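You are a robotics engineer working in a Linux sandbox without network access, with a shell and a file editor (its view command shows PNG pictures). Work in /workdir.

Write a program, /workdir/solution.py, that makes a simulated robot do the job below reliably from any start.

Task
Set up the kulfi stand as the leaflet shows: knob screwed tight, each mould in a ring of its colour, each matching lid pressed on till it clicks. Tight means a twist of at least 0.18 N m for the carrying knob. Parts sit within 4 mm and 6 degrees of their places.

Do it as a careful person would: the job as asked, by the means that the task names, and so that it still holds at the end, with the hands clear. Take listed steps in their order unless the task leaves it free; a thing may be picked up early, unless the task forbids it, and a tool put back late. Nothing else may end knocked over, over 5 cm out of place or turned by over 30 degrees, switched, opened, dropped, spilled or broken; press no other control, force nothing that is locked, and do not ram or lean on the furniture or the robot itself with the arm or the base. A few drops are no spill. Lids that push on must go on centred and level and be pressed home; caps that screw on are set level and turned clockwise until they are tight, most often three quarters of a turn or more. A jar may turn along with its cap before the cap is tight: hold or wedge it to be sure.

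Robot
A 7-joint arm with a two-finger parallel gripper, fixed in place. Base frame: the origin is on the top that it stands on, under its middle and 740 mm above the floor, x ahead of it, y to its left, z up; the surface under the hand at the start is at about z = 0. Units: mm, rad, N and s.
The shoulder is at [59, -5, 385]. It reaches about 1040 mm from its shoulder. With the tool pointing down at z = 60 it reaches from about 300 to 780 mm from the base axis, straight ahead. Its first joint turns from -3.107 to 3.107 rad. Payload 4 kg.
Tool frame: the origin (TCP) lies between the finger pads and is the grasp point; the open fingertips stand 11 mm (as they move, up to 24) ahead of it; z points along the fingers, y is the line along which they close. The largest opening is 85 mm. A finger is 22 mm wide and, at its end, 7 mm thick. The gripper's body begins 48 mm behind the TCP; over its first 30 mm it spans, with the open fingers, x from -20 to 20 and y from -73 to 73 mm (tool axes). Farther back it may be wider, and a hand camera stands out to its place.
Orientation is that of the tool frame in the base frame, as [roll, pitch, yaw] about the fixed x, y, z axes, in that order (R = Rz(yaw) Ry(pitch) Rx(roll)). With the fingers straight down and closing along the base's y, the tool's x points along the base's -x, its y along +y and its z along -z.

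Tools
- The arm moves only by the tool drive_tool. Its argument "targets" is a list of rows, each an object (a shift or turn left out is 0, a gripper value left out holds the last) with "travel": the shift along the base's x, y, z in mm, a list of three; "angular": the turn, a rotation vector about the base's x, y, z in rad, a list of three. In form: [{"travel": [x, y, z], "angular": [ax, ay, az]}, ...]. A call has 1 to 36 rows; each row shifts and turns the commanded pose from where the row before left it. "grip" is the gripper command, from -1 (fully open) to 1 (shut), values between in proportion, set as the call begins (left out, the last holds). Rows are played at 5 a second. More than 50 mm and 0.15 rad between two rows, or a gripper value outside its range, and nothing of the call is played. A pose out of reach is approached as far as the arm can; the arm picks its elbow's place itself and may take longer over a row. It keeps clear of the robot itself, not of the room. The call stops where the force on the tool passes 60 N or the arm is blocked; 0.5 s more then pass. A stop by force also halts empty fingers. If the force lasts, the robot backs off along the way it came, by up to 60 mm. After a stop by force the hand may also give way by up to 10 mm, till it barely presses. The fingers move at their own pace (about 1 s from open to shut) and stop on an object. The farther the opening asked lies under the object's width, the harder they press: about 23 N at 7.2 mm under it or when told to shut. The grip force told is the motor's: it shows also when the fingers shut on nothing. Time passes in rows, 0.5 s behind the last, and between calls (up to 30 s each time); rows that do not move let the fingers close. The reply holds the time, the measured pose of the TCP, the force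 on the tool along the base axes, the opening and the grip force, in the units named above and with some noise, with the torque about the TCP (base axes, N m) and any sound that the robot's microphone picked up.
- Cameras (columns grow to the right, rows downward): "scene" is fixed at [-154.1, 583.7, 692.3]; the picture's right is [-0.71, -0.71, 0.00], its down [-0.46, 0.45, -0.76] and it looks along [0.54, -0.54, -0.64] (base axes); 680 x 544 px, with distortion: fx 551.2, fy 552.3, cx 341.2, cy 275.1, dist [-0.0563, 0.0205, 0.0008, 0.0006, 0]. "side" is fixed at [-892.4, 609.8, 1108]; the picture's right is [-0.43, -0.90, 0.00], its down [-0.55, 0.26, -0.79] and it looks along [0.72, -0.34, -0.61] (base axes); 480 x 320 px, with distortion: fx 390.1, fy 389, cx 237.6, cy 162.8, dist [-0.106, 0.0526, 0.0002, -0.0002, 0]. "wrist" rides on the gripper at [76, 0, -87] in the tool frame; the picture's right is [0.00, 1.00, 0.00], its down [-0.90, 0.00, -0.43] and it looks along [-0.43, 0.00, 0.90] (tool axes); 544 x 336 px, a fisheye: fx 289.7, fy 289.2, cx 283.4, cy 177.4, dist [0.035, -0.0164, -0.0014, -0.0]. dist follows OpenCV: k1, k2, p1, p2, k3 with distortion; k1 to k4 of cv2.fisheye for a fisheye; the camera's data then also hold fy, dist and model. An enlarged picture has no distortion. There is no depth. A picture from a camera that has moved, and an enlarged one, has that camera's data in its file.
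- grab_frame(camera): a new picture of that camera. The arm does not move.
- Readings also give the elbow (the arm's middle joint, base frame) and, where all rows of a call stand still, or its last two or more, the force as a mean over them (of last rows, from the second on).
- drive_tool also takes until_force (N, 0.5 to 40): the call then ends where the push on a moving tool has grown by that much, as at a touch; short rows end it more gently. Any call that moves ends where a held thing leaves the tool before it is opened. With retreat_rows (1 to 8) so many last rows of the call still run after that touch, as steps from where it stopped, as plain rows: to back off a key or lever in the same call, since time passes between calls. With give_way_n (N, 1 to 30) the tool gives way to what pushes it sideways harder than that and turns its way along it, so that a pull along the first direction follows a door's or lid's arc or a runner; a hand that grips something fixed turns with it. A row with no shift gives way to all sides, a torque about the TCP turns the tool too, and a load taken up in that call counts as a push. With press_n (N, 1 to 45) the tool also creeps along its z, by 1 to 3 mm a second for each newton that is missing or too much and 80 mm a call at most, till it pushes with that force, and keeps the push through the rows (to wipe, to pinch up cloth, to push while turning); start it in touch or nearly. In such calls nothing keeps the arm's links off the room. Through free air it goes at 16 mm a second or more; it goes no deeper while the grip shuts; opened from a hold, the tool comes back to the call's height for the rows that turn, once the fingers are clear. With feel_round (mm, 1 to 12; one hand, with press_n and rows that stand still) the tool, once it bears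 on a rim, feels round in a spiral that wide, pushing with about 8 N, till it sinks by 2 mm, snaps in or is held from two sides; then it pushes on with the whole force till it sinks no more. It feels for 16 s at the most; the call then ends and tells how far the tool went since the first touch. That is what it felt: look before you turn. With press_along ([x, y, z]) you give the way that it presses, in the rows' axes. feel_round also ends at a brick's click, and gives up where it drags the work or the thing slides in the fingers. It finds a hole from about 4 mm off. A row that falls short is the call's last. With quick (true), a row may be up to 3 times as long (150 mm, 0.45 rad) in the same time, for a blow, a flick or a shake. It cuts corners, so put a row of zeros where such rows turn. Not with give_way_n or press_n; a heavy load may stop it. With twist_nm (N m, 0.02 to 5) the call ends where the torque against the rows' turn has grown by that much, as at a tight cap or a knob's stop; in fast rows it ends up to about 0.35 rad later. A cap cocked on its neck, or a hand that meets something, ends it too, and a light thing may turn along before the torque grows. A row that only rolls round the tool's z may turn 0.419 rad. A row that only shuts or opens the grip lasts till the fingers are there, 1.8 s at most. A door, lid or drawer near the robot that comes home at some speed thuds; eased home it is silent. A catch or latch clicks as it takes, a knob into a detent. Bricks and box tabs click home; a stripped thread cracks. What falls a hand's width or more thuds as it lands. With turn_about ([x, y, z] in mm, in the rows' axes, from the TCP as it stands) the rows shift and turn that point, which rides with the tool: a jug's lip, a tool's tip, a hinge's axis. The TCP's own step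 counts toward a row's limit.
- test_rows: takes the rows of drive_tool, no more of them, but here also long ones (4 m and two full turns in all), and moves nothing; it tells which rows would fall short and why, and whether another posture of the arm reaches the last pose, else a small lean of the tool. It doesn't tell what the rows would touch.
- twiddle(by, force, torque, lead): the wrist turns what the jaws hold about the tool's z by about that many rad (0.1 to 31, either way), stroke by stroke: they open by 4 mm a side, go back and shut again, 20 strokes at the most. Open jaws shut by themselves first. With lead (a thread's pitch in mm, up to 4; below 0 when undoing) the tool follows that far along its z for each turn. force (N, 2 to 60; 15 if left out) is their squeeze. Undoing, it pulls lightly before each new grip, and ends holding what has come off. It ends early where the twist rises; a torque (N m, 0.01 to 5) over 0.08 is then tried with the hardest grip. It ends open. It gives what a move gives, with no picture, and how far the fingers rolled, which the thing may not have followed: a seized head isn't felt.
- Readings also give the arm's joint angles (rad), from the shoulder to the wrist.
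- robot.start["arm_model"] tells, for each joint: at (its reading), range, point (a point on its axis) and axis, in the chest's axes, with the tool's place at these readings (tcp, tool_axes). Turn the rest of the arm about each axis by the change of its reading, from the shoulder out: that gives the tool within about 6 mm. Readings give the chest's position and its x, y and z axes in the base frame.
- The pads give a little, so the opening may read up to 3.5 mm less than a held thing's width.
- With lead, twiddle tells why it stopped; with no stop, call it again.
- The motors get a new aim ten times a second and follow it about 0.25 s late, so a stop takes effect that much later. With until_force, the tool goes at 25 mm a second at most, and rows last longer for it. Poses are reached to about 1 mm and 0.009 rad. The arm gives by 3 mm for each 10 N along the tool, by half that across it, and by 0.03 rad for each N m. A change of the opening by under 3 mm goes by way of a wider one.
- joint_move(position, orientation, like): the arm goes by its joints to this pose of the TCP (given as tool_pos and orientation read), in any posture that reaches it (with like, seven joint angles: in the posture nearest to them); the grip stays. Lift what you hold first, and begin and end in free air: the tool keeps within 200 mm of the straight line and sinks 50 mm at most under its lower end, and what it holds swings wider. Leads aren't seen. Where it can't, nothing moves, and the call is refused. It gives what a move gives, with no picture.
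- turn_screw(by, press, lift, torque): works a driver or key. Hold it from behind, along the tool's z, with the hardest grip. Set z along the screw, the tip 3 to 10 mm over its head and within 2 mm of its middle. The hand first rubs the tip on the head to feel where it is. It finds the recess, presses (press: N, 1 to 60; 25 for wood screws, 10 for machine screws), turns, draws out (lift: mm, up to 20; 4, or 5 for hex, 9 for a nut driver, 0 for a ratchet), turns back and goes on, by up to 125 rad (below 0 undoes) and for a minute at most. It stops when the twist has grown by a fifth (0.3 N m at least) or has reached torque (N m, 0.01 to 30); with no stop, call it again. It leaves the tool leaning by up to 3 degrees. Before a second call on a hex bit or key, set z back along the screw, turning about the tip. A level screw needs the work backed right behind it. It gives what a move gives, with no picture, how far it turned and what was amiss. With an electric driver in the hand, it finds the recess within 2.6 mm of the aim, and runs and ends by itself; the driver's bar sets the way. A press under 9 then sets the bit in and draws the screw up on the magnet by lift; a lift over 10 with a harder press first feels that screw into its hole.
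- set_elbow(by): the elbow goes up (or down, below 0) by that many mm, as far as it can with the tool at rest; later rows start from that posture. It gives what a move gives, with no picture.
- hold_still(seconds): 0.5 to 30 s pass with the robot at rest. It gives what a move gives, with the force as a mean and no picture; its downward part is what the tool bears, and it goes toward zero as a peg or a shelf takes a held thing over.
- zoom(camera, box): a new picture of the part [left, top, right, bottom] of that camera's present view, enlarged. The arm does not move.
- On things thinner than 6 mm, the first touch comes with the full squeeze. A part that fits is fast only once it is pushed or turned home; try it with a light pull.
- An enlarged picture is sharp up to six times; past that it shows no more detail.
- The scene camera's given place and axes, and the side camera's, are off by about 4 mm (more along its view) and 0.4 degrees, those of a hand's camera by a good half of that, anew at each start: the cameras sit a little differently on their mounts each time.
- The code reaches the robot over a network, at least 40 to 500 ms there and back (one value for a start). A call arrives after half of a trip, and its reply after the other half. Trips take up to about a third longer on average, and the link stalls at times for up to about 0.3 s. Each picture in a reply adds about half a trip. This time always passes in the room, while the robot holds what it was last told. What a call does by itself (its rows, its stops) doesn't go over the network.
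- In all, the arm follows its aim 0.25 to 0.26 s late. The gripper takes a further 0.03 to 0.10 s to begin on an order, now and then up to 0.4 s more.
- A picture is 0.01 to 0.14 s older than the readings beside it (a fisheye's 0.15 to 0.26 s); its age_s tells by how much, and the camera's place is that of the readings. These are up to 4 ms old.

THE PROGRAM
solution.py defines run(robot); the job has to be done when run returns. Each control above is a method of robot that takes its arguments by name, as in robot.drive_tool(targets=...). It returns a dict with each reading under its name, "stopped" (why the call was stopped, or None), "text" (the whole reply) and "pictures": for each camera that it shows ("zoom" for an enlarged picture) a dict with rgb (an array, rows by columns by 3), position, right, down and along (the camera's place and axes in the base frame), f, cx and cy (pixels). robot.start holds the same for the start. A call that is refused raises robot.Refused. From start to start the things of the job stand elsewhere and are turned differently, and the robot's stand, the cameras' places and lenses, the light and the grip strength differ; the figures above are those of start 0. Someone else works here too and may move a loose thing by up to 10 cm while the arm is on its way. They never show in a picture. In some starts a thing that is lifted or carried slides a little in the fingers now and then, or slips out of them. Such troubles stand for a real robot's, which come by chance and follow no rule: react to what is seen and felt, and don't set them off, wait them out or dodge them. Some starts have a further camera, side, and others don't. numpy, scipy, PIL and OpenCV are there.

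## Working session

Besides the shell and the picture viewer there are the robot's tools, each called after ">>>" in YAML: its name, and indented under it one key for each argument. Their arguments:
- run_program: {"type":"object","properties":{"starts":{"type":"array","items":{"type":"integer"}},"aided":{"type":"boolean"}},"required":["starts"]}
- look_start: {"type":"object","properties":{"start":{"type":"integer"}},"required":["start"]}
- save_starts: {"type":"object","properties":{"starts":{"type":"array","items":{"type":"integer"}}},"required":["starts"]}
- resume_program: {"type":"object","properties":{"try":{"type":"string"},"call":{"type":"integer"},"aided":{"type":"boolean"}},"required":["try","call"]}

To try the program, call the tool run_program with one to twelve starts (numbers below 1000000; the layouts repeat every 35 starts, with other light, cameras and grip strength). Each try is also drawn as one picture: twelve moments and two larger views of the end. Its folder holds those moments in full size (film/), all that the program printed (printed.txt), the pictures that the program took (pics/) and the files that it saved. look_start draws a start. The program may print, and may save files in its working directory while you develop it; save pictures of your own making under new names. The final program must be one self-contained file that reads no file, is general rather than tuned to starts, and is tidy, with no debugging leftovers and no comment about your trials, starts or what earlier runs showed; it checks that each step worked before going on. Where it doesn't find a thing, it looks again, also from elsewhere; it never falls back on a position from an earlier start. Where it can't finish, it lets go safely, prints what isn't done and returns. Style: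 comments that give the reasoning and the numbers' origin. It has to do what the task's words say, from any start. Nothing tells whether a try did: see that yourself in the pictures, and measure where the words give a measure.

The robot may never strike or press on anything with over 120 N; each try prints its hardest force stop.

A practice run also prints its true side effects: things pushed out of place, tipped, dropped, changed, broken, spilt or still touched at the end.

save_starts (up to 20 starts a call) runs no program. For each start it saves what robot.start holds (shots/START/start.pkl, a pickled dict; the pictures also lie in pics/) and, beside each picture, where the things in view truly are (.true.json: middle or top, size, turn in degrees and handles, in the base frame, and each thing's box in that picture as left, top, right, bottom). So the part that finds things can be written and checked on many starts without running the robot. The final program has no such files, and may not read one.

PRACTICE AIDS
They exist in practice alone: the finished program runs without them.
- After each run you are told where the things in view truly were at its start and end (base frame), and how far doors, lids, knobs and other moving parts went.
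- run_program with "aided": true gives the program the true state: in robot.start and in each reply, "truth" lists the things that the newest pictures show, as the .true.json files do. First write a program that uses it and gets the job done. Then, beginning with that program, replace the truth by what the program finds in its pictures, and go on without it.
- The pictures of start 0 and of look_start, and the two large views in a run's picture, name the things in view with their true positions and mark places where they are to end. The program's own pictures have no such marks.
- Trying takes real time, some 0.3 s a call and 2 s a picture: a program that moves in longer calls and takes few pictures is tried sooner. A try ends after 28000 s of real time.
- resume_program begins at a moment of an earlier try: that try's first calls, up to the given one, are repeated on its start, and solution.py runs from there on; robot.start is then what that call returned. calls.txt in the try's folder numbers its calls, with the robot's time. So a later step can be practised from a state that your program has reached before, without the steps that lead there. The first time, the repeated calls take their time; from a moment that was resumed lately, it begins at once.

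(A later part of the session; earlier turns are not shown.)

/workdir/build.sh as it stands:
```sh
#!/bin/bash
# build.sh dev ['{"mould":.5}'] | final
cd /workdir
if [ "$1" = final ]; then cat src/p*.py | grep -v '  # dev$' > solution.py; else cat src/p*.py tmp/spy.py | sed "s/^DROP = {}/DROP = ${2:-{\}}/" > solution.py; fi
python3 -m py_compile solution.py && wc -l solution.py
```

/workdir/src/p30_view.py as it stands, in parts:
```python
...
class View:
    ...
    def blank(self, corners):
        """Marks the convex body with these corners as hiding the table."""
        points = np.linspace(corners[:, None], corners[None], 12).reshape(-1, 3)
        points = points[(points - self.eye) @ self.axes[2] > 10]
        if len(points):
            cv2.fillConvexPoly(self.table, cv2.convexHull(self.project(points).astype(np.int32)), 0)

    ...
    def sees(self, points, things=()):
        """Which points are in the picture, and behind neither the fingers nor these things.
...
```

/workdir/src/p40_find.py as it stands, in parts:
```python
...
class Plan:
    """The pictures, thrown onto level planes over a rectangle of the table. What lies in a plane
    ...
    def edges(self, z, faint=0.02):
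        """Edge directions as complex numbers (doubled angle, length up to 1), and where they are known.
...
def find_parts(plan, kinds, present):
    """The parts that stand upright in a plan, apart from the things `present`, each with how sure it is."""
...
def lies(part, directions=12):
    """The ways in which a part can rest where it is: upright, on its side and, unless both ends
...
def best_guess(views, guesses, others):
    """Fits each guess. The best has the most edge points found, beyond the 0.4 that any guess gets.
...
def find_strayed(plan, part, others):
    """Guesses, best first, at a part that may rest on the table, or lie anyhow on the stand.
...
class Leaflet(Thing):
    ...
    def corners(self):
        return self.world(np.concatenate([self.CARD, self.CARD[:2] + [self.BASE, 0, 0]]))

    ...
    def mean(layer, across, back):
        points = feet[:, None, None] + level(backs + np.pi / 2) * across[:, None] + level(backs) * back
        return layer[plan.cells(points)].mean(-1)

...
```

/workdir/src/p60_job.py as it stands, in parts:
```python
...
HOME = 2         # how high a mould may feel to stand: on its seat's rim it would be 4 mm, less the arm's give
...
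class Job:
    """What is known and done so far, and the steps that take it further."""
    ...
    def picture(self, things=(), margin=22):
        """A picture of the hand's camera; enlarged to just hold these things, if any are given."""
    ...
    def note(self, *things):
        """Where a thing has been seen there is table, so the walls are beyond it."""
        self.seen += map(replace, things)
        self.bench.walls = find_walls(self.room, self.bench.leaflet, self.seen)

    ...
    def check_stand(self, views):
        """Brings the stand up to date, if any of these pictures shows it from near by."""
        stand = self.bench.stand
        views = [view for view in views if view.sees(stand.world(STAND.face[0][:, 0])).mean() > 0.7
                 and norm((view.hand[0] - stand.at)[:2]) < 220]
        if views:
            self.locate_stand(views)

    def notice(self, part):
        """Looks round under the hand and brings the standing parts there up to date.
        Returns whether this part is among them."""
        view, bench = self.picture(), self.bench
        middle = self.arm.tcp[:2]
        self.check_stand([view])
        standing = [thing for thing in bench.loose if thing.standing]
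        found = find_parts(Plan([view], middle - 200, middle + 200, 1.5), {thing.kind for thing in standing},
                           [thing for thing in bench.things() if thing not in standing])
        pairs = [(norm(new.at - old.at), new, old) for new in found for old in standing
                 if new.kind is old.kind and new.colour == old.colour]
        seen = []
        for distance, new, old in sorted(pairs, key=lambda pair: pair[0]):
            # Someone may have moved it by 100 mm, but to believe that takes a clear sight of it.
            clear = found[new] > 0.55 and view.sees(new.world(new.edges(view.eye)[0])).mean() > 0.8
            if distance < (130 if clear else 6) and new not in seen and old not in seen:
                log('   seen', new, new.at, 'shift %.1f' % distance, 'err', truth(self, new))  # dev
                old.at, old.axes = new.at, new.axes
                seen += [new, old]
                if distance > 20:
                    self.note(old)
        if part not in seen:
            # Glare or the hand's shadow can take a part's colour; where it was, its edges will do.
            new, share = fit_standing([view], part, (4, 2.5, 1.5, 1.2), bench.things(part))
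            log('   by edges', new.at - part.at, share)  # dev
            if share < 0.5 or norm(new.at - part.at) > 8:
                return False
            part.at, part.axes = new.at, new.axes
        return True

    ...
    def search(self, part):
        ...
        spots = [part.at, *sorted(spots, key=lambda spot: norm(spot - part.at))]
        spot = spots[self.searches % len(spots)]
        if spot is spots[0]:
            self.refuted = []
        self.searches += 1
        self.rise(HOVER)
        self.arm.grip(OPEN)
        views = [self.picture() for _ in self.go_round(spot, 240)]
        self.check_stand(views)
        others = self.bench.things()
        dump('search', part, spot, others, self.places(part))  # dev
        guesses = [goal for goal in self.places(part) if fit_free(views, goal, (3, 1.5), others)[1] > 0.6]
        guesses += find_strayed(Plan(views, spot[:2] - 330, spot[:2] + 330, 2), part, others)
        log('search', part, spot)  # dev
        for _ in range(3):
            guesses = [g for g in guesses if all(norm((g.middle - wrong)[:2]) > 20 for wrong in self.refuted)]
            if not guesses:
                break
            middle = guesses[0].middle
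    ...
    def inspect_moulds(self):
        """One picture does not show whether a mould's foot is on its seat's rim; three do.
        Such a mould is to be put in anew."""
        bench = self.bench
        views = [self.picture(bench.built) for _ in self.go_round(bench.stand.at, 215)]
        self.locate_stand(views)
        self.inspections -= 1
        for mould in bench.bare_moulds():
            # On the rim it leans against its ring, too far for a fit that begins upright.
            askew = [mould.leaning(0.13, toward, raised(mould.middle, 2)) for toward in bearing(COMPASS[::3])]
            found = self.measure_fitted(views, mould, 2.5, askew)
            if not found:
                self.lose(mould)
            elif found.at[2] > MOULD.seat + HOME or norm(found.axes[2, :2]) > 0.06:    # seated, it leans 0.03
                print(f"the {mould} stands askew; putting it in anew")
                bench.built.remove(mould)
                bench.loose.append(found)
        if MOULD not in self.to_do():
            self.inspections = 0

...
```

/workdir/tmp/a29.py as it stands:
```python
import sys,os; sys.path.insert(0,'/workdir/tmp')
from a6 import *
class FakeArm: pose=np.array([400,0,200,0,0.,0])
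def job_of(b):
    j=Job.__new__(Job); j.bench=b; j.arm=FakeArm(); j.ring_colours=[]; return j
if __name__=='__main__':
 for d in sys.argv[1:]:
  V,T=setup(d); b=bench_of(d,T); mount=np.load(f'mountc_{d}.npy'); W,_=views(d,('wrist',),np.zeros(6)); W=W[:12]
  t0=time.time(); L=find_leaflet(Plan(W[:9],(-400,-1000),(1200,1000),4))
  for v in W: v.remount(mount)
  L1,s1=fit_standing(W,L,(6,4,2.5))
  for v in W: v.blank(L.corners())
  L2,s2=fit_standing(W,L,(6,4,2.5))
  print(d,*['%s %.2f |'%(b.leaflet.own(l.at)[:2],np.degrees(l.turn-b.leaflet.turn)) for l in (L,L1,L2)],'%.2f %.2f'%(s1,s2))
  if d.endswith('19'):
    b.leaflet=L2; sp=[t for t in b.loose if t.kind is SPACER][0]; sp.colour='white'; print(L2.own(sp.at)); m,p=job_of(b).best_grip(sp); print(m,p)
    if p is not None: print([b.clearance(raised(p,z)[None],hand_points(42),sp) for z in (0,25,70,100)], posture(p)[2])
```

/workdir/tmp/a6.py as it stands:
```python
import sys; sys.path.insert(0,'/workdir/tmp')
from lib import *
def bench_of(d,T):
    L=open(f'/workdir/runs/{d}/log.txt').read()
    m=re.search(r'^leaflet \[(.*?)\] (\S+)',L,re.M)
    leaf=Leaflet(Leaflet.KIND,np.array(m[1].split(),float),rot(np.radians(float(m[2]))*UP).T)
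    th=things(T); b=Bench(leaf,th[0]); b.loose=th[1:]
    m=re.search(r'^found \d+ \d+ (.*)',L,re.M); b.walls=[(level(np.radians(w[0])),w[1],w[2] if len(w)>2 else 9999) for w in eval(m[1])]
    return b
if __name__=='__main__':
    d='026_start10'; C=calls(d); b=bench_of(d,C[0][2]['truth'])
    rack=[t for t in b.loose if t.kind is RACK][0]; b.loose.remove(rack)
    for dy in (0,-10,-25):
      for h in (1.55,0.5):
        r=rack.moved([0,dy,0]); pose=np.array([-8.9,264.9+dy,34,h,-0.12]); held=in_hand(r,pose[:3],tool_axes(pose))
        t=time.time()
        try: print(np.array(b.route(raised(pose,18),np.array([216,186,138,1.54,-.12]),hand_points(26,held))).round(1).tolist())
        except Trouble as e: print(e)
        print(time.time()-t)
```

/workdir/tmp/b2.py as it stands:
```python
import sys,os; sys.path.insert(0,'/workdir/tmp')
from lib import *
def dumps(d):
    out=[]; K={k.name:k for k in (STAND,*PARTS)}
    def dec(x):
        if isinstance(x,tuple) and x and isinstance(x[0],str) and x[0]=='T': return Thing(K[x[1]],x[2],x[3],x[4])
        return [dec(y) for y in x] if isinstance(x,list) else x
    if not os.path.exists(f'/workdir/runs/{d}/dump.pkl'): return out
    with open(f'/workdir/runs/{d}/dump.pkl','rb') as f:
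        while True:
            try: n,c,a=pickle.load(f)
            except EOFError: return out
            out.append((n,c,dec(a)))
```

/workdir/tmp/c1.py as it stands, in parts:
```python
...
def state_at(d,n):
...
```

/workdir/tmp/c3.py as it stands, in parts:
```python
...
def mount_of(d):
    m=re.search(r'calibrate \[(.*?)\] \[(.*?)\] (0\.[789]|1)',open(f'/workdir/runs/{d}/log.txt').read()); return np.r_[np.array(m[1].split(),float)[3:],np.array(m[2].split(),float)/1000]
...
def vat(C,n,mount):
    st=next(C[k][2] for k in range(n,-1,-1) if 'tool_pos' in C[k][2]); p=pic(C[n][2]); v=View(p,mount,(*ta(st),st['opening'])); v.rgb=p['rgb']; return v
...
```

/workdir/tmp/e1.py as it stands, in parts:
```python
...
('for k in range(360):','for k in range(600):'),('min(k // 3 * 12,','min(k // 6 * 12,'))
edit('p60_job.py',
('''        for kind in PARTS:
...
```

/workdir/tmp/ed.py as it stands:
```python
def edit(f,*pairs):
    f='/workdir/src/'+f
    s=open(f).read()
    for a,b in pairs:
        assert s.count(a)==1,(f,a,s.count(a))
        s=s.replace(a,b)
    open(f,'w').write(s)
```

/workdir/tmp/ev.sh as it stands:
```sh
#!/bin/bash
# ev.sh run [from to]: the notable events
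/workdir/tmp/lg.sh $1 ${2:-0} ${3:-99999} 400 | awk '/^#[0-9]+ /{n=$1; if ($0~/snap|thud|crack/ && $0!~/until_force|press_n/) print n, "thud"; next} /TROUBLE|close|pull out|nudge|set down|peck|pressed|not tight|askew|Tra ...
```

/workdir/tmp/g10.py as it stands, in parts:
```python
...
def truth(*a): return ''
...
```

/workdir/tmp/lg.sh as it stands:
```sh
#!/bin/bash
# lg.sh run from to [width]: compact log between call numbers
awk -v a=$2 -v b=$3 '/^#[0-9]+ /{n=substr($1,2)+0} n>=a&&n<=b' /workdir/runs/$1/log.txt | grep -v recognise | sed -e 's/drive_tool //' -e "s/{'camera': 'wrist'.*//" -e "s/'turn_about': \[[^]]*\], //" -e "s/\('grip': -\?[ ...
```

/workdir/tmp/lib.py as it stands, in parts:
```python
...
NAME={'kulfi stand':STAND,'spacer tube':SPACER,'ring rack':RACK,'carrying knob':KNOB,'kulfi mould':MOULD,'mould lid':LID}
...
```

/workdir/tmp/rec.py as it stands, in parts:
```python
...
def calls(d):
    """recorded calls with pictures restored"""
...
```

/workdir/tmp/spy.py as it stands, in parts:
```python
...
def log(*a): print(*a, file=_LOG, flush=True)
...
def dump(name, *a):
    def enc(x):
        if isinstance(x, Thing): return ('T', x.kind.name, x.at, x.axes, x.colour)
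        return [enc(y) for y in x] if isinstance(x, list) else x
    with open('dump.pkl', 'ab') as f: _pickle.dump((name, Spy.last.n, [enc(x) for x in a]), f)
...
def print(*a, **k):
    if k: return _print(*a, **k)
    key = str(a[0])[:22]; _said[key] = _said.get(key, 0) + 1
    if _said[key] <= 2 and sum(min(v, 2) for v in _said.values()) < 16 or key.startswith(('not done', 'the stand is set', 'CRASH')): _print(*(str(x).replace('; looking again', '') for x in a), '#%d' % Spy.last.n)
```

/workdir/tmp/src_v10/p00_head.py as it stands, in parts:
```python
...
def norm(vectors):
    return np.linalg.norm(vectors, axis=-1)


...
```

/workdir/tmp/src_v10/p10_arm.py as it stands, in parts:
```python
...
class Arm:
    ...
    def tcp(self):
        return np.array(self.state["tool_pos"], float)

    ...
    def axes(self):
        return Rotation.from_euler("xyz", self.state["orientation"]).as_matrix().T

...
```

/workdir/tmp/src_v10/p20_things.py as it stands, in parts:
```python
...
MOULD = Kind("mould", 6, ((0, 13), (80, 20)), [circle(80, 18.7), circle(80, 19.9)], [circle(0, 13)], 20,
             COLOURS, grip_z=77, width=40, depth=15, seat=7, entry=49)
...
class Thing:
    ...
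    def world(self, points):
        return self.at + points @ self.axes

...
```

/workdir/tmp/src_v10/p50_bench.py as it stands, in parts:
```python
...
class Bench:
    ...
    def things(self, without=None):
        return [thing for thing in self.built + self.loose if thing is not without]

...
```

```bash
cd /workdir/tmp && ./ev.sh 044_start120 0 260 | head -24; cat c1.py | head -20
```

```text
#37 thud
#37 ! stopped in row 10: the held thing left the tool
#51 close [607.9 565. 12. ] ([607.03, 565. , 13.07]), [ 0. , -0.92, 0.02]), 0.82, ([0.0, -1.8, 1.1], {centre: [607.0, 567.0, 12.0], tilt: 90, 
#51 pick white spacer [599.88 581. 12. ] merit -inf None
#51 pull out white spacer [607.03 565. 12.37] [ 0. -0. 0.02] merit -inf [607. 551. 30. 1. 0. -0.26] 24.0
#51 nudge white spacer [607.03 565. 12.37] None
#51 pick yellow mould [651.23 580. 0. ] merit -6. [648. 577. 83. 0. 0. 0. ]
#58 set down yellow mould 0.0 6 [468. 403. 0. ] 17. [467. 401. 91. 0. 0. 0. ]
#75 close [605.88 565. 12. ] ([606.97, 565.28, 12.36]), [ 0. , -0.92, 0.01]), 0.85, ([-0.0, -1.7, 0.4], {centre: [607.0, 567.0, 12.0], tilt: 90, 
#88 close [469.94 401. 40. ] ([469.42, 402.29, 39.55]), [-0., 0., 1.]), 0.81, ([0.4, -0.7, -0.5], {centre: [469.0, 403.0, 40.0], tilt: 0, 
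#88 pick white spacer [599.79 581. 12. ] merit -88. [607. 552. 34. -1. -0. 0. ]
#95 set down white spacer 0.0 24 [577. 169. 0. ] -39. [556. 173. 54. -0. 1. 0. ]
#116 close [583.33 228. 12. ] ([584.04, 228.01, 10.85]), [-0.8, 0.6, 0. ]), 0.87, ([0.0, -1.0, -1.2], {centre: [584.0, 229.0, 12.0], tilt: 90, 
#116 pick white spacer [598.46 217. 12. ] merit -62. [565. 236. 38. 2. -0. -0.45]
#122 ! the white spacer is not between the fingers
#141 close [342.46 239. 19. ] ([341.81, 249.78, 30.32]), [-0.26, -0.22, -0.94]), 0.37, ([-254.2, 10.8, 18.3], {centre: [596.0, 239.0, 12.0], tilt: 90, 
#147 close [596.46 233. 18. ] ([597.77, 236.56, 11.04]), [ 0.74, -0.67, 0.04]), 0.56, ([1.8, -2.4, -1.0], {centre: [596.0, 239.0, 12.0], tilt: 90, 
#153 close [390.46 251. 91. ] ([386.87, 252.46, 66.24]), [-0.48, 0.85, -0.21]), 0.30, ([-209.1, 13.5, 54.2], {centre: [596.0, 239.0, 12.0], tilt: 90, 
#153 ! the white spacer is not near [598. 217.]
#167 close [425.97 222. 49. ] ([431.17, 231.46, 148. ]), [-0.58, 0.19, 0. ]), 0.18, ([-164.8, -7.5, 136.2], {centre: [596.0, 239.0, 12.0], tilt: 90, 
#173 close [451.97 290. 43. ] ([457.03, 290.08, 16.15]), [-0.92, 0.29, 0.27]), 0.33, ([-139.0, 51.1, 4.2], {centre: [596.0, 239.0, 12.0], tilt: 90, 
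#179 close [453.97 270. 49. ] ([453.54, 267.59, 33.93]), [-0. , 0.35, -0.24]), 0.26, ([-142.5, 28.6, 21.9], {centre: [596.0, 239.0, 12.0], tilt: 90, 
#179 ! the white spacer is not near [724. 147.]
#194 close [332.78 353. 19. ] ([327.03, 351.46, 14.89]), [ 0.99, -0.11, -0.07]), 0.36, ([-269.0, 112.5, 2.9], {centre: [596.0, 239.0, 12.0], tilt: 90, 
# rebuilds the job as it was at a search, without loading pictures
import sys; sys.path.insert(0,'/workdir/tmp')
from b2 import *
from a29 import job_of
def state_at(d,n):
    L=open(f'/workdir/runs/{d}/log.txt').read(); D={c:a for _,c,a in dumps(d)}; part,spot,others,places=D[n]
    m=re.search(r'^leaflet \[(.*?)\] (\S+)',L,re.M); leaf=Leaflet(Leaflet.KIND,np.array(m[1].split(),float),rot(np.radians(float(m[2]))*UP).T)
    st=others[0]; b=Bench(leaf,st); b.built=[t for t in others if norm((t.at-st.at)[:2])<75 and (t is st or t.at[2]>3)]; b.loose=[t for t in others if t not in b.built]
    m=re.search(r'^found \d+ \d+ (.*)',L,re.M); b.walls=[(level(np.radians(w[0])),w[1],w[2]) for w in eval(m[1])]
    m=re.search(r'calibrate \[(.*?)\] \[(.*?)\] (0\.[789]|1)',L); mount=np.r_[np.array(m[1].split(),float)[3:],np.array(m[2].split(),float)/1000]
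    rc=['']*6; R=st.world(RINGS)
    for t in [t for t in b.built if t.kind is MOULD]+[p for p in places if p.kind is MOULD]:
        k=np.argmin(norm((R-t.at)[:,:2])); rc[k]=rc[(k+3)%6]=t.colour
    if rc.count('')==2: rc=[c or [x for x in COLOURS if x not in rc][0] for c in rc]
    homes=[t.at for t in things(calls(d)[0][2]['truth'])]
    return dict(bench=b,part=part,mount=mount,rc=rc,homes=homes)
if __name__=='__main__':
  for d,n in (('033_start31',346),('033_start20',277),('033_start12',191),('033_start12',352),('033_start7',182)):
    s=state_at(d,n); b=s['bench']; print(d,n,str(s['part']),s['rc'],'stand',b.stand.at,[ (str(t),b.stand.own(t.at).round().tolist()) for t in b.built[3:]])
  print([c for _,c,a in dumps('033_start3')])
```

```bash
cd /workdir/tmp && python3 - <<'EOF'
from ed import edit
edit('p60_job.py',
('''            elif found.at[2] > MOULD.seat + HOME or norm(found.axes[2, :2]) > 0.06:    # seated, it leans 0.03
''','''            elif 2 * found.at[2] - found.lowest > MOULD.seat + HOME:    # the high side of its foot
'''),
('''    def notice(self, part):
        """Looks round under the hand and brings the standing parts there up to date.
        Returns whether this part is among them."""
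        view, bench = self.picture(), self.bench
        middle = self.arm.tcp[:2]
        self.check_stand([view])
        standing = [thing for thing in bench.loose if thing.standing]
        found = find_parts(Plan([view], middle - 200, middle + 200, 1.5), {thing.kind for thing in standing},
                           [thing for thing in bench.things() if thing not in standing])
        pairs = [(norm(new.at - old.at), new, old) for new in found for old in standing
                 if new.kind is old.kind and new.colour == old.colour]
        seen = []
        for distance, new, old in sorted(pairs, key=lambda pair: pair[0]):
            # Someone may have moved it by 100 mm, but to believe that takes a clear sight of it.
            clear = found[new] > 0.55 and view.sees(new.world(new.edges(view.eye)[0])).mean() > 0.8
            if distance < (130 if clear else 6) and new not in seen and old not in seen:
                log('   seen', new, new.at, 'shift %.1f' % distance, 'err', truth(self, new))  # dev
                old.at, old.axes = new.at, new.axes
                seen += [new, old]
                if distance > 20:
                    self.note(old)
        if part not in seen:
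''','''    def refresh(self, views, spot):
        """Brings the stand and the standing parts round a spot up to date. Returns the parts seen."""
        bench = self.bench
        self.check_stand(views)
        standing = [thing for thing in bench.loose if thing.standing]
        found = find_parts(Plan(views, spot[:2] - 200, spot[:2] + 200, 1.5), {thing.kind for thing in standing},
                           [thing for thing in bench.things() if thing not in standing])
        pairs = [(norm(new.at - old.at), new, old) for new in found for old in standing
                 if new.kind is old.kind and new.colour == old.colour]
        seen = []
        for distance, new, old in sorted(pairs, key=lambda pair: pair[0]):
            # Someone may have moved it by 100 mm, but to believe that takes a clear sight of it.
            clear = found[new] > 0.55 and any(view.sees(new.world(new.edges(view.eye)[0])).mean() > 0.8
                                              for view in views)
            if distance < (130 if clear else 6) and new not in seen and old not in seen:
                log('   seen', new, new.at, 'shift %.1f' % distance, 'err', truth(self, new))  # dev
                old.at, old.axes = new.at, new.axes
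                seen += [new, old]
                if distance > 20:
                    self.note(old)
        return seen

    def notice(self, part):
        """Looks round under the hand. Returns whether this standing part is there."""
        view, bench = self.picture(), self.bench
        if part not in self.refresh([view], self.arm.tcp):
'''),
('''        self.check_stand(views)
        others = self.bench.things()
        dump(''','''        self.refresh(views, spot)    # a falling part or the fingers may have pushed them
        others = self.bench.things()
        dump('''))
EOF
sed -n 1,135p ../src/p40_find.py | grep -n -A32 "^def recognise"; cat b2.py | head -30; grep -n -A14 "def job_of" a29.py
```

```text
121:def recognise(views, thing, others):
122-    """Fits the thing to the nearest pictures. Returns it, and how well its edges and colour bear it out."""
123-    kind, top = thing.kind, thing.world(thing.kind.face[0][:, 0])
124-    views = sorted((view for view in views if view.sees(top, others).mean() > 0.5),
125-                   key=lambda view: norm(view.eye - thing.at))[:6 if kind is LID else 3]    # a lid may glare
126-    thing, share = fit_standing(views[:3], thing, (4, 2.5, 1.5, 1.2), others)
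127-    if share < 0.3:
128-        return thing, 0
129-    if kind is RACK:
130-        right = set(colour_name(*ring_tints(views, thing, others).T)) >= set(COLOURS)
131-    else:
132-        # The top's colour is read inside its rim; there a mould is dark, and a lid is not.
133-        patch = circle(kind.height, 10 if kind is SPACER else 0.55 * kind.radius)[:, 0]
134-        bright, *hue = tint(views, thing, thing.world(patch), others)
135-        thing.colour = str(colour_name(bright, *hue))
import sys,os; sys.path.insert(0,'/workdir/tmp')
from lib import *
def dumps(d):
    out=[]; K={k.name:k for k in (STAND,*PARTS)}
    def dec(x):
        if isinstance(x,tuple) and x and isinstance(x[0],str) and x[0]=='T': return Thing(K[x[1]],x[2],x[3],x[4])
        return [dec(y) for y in x] if isinstance(x,list) else x
    if not os.path.exists(f'/workdir/runs/{d}/dump.pkl'): return out
    with open(f'/workdir/runs/{d}/dump.pkl','rb') as f:
        while True:
            try: n,c,a=pickle.load(f)
            except EOFError: return out
            out.append((n,c,dec(a)))
4:def job_of(b):
5-    j=Job.__new__(Job); j.bench=b; j.arm=FakeArm(); j.ring_colours=[]; return j
6-if __name__=='__main__':
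7- for d in sys.argv[1:]:
8-  V,T=setup(d); b=bench_of(d,T); mount=np.load(f'mountc_{d}.npy'); W,_=views(d,('wrist',),np.zeros(6)); W=W[:12]
9-  t0=time.time(); L=find_leaflet(Plan(W[:9],(-400,-1000),(1200,1000),4))
10-  for v in W: v.remount(mount)
11-  L1,s1=fit_standing(W,L,(6,4,2.5))
12-  for v in W: v.blank(L.corners())
13-  L2,s2=fit_standing(W,L,(6,4,2.5))
14-  print(d,*['%s %.2f |'%(b.leaflet.own(l.at)[:2],np.degrees(l.turn-b.leaflet.turn)) for l in (L,L1,L2)],'%.2f %.2f'%(s1,s2))
15-  if d.endswith('19'):
16-    b.leaflet=L2; sp=[t for t in b.loose if t.kind is SPACER][0]; sp.colour='white'; print(L2.own(sp.at)); m,p=job_of(b).best_grip(sp); print(m,p)
17-    if p is not None: print([b.clearance(raised(p,z)[None],hand_points(42),sp) for z in (0,25,70,100)], posture(p)[2])
```

```bash
cd /workdir/tmp && cat > g11.py <<'EOF'
from c1 import *
from c3 import vat,mount_of
import lib
lib.truth=lambda *a:''
INV={v:k for k,v in NAME.items()}
def err(t,T):
    c=[x for x in T if x['name']==INV[t.kind]]
    return min([norm((x['centre']-t.middle)[:2]) for x in c] or [-1])
t0=time.time(); tot=0
for f in sorted(glob.glob('/workdir/runs/044_*/dump.pkl')+glob.glob('/workdir/runs/03[78]_*/dump.pkl'),reverse=True):
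    d=f.split('/')[3]
    try: C=calls(d); M=mount_of(d)
    except Exception: continue
    for n in [c for _,c,a in dumps(d)][:4]:
        if time.time()-t0>450: break
        s=state_at(d,n); b=s['bench']; Z=[k for k in range(n,0,-1) if C[k][0]=='grab_frame'][:3]
        if n-Z[-1]>12 or not C[Z[0]][2].get('truth'): continue
        V=[vat(C,k,M) for k in Z]; T=sum((C[k][2]['truth'] for k in Z),[])
        for v in V: v.blank(b.leaflet.corners())
        spot={c:a for _,c,a in dumps(d)}[n][1]
        job=Job.__new__(Job); job.held=None; job.bench=b; job.mount=M; job.note=lambda *a:0; job.check_stand=lambda v:0
        old={t:(t.at.copy(),err(t,T)) for t in b.loose}; seen=job.refresh(V,spot); tot+=1
        ch=['%s moved %.0f err %.1f->%.1f'%(t,norm(t.at-old[t][0]),old[t][1],err(t,T)) for t in b.loose if norm(t.at-old[t][0])>3]
        if ch: print(d,n,s['part'],len(seen)//2,ch)
        if d=='044_start120' and n>125 and n<140:
            k=[k for k in range(147,0,-1) if C[k][0]=='zoom'][:3]; W=[vat(C,q,M) for q in k]; part=s['part']
            G=find_strayed(Plan(V,spot[:2]-330,spot[:2]+330,2),part,b.things()); print('   guesses',[g.middle.round().tolist() for g in G[:3]])
            near=[g for g in G if norm(g.middle[:2]-[596,239])<20]; fnd,sh=best_guess(W,near[:20]+lies(near[0]),b.things()); print('   ',fnd.middle,sh)
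print(tot,time.time()-t0)
EOF
timeout 570 python3 g11.py
```

```text
044_start120 45 white spacer 5 ['pink mould moved 4 err 5.5->1.3']
044_start120 69 white spacer 3 ['pink mould moved 5 err 5.5->1.1']
044_start120 82 yellow mould 7 ['pink mould moved 4 err 5.5->1.3']
044_start119 34 yellow mould 6 ['yellow lid moved 3 err 1.9->1.3']
044_start117 370 yellow mould 4 ['yellow lid moved 10 err 1.5->9.1']
044_start116 34 yellow mould 6 ['yellow lid moved 3 err 3.3->1.0']
044_start115 278 yellow mould 8 ['pink lid moved 9 err 0.5->9.3']
044_start112 34 yellow lid 4 ['yellow lid moved 4 err 3.8->0.7']
038_start55 51 white spacer 9 ['yellow mould moved 4 err 0.9->3.2', 'pink lid moved 7 err 7.4->0.7', 'yellow lid moved 4 err 3.3->7.2']
038_start55 65 white spacer 8 ['pink lid moved 7 err 7.4->1.1']
038_start55 79 white spacer 8 ['pink lid moved 7 err 7.4->0.8']
038_start55 93 white spacer 8 ['pink lid moved 7 err 7.4->1.0']
038_start53 235 green mould 3 ['yellow lid moved 3 err 1.3->3.9']
038_start49 117 white spacer 7 ['green mould moved 3 err 2.9->1.3']
038_start47 48 yellow mould 7 ['yellow lid moved 3 err 3.6->0.6']
038_start42 69 white spacer 4 ['rack moved 3 err 2.8->0.5']
038_start37 35 yellow mould 3 ['green mould moved 3 err 3.4->0.4']
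037_start36 246 pink mould 4 ['pink mould moved 119 err 2.0->1.3']
62 32.01837372779846
```

```bash
cd /workdir/tmp && python3 - <<'EOF'
from ed import edit
edit('p60_job.py',
('''    def refresh(self, views, spot):
        """Brings the stand and the standing parts round a spot up to date. Returns the parts seen."""
''','''    def refresh(self, views, spot, far):
        """Brings the stand and the standing parts round a spot up to date; those may have been moved
        by up to `far` mm. Returns the parts seen."""
'''),
('''            # Someone may have moved it by 100 mm, but to believe that takes a clear sight of it.
''','''            # To believe that it has moved takes a clear sight of it.
'''),
("(130 if clear else 6)","(far if clear else 6)"),
('''self.refresh([view], self.arm.tcp):
''','''self.refresh([view], self.arm.tcp, 130):    # someone may have moved it by 100 mm
'''),
("self.refresh(views, spot)    #","self.refresh(views, spot, 40)    #"))
EOF
sed -i 's/job.refresh(V,spot)/job.refresh(V,spot,40)/; s/\[:4\]:/[:7]:/; s#/workdir/runs/044_\*/dump.pkl.)+glob.glob(./workdir/runs/03\[78\]_\*/dump.pkl#/workdir/runs/044_start120/dump.pkl#' g11.py; timeout 300 python3 g11.py
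```

```text
044_start120 45 white spacer 5 ['pink mould moved 4 err 5.5->1.3']
044_start120 69 white spacer 3 ['pink mould moved 5 err 5.5->1.1']
044_start120 82 yellow mould 7 ['pink mould moved 4 err 5.5->1.3']
044_start120 135 white spacer 8 ['yellow lid moved 16 err 16.4->0.2']
   guesses [[594.0, 237.0, 12.0], [594.0, 237.0, 12.0], [594.0, 237.0, 12.0]]
    [595.97 238.24  11.27] 0.880184331797235
044_start120 161 white spacer 3 ['yellow lid moved 16 err 16.4->1.3']
7 12.43657898902893
```

```bash
cd /workdir/tmp && ./ev.sh 044_start115 | head -40 | cut -c1-150; grep -h -B0 "   inserted" ../runs/044_start11[0-9]/log.txt | wc -l; grep -n "   held.*mould" ../runs/044_start115/log.txt | cut -c1-150
```

```text
#153 peck at 2.7
#160 peck at 2.9
#167 peck at 3.6
#171 peck at 2.8
#178 peck at 3.5
#182 peck at 3.4
#189 ! the yellow mould did not go home
#194 peck at 2.7
#198 peck at 2.5
#205 peck at 2.9
#208 peck at 2.7
#215 peck at 4.4
#219 peck at 3.5
#226 ! the yellow mould did not go home
#231 peck at 2.5
#234 peck at 2.3
#241 peck at 2.8
#248 peck at 3.7
#252 peck at 2.7
#259 peck at 2.7
#266 ! the yellow mould did not go home
#267 set down yellow mould 0.0 6 [409. 316. 0. ] 27. [408. 317. 87. -1. 0. 0. ]
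#284 close [409.39 319. 40. ] ([408.87, 319.46, 40.16]), [-0., -0., 1.]), 0.84, ([-0.1, 0.5, 0.2], {centre: [409.0, 319.0, 40.0], tilt: 0, 
267
252:   held yellow mould moved [ 0.43 -0.07 -2.41] axis [ 0.03 -0.    0.  ] 0.92 err [-0.1, 2.2, 2.0]
304:   held yellow mould moved [ 0.16 -0.96  0.02] axis [-0.  0. -0.] 0.94 err [1.3, 1.1, 1.9]
352:   held yellow mould moved [-0.32  0.19 -0.06] axis [-0.02 -0.   -0.  ] 0.87 err [0.1, -0.5, 2.4]
441:   held yellow mould moved [-0.42  1.59 -0.09] axis [ 0.   -0.01  0.  ] 0.90 err [0.8, 0.6, -0.1]
480:   held pink mould moved [-1.08 -0.41 -0.08] axis [0.   0.01 0.  ] 0.80 err [0.9, -0.0, -0.0]
510:   held green mould moved [-0.69  0.23 -0.04] axis [0. 0. 0.] 0.86 err [-0.0, 0.2, 0.1]
537:   held green mould moved [ 1.3  -1.31 -0.34] axis [-0.01  0.01  0.  ] 0.77 err [1.3, 0.6, 0.2]
571:   held pink mould moved [-1.88  0.38  0.2 ] axis [ 0.   -0.01 -0.  ] 0.86 err [0.1, 0.6, -0.7]
602:   held yellow mould moved [-0.44 -0.83  0.08] axis [ 0.01 -0.   -0.  ] 0.78 err [-0.0, 0.1, 0.2]
```

```bash
cd /workdir && ./build.sh dev && rm -rf tmp/src_v11 && cp -r src tmp/src_v11
```

```text
2118 solution.py
```

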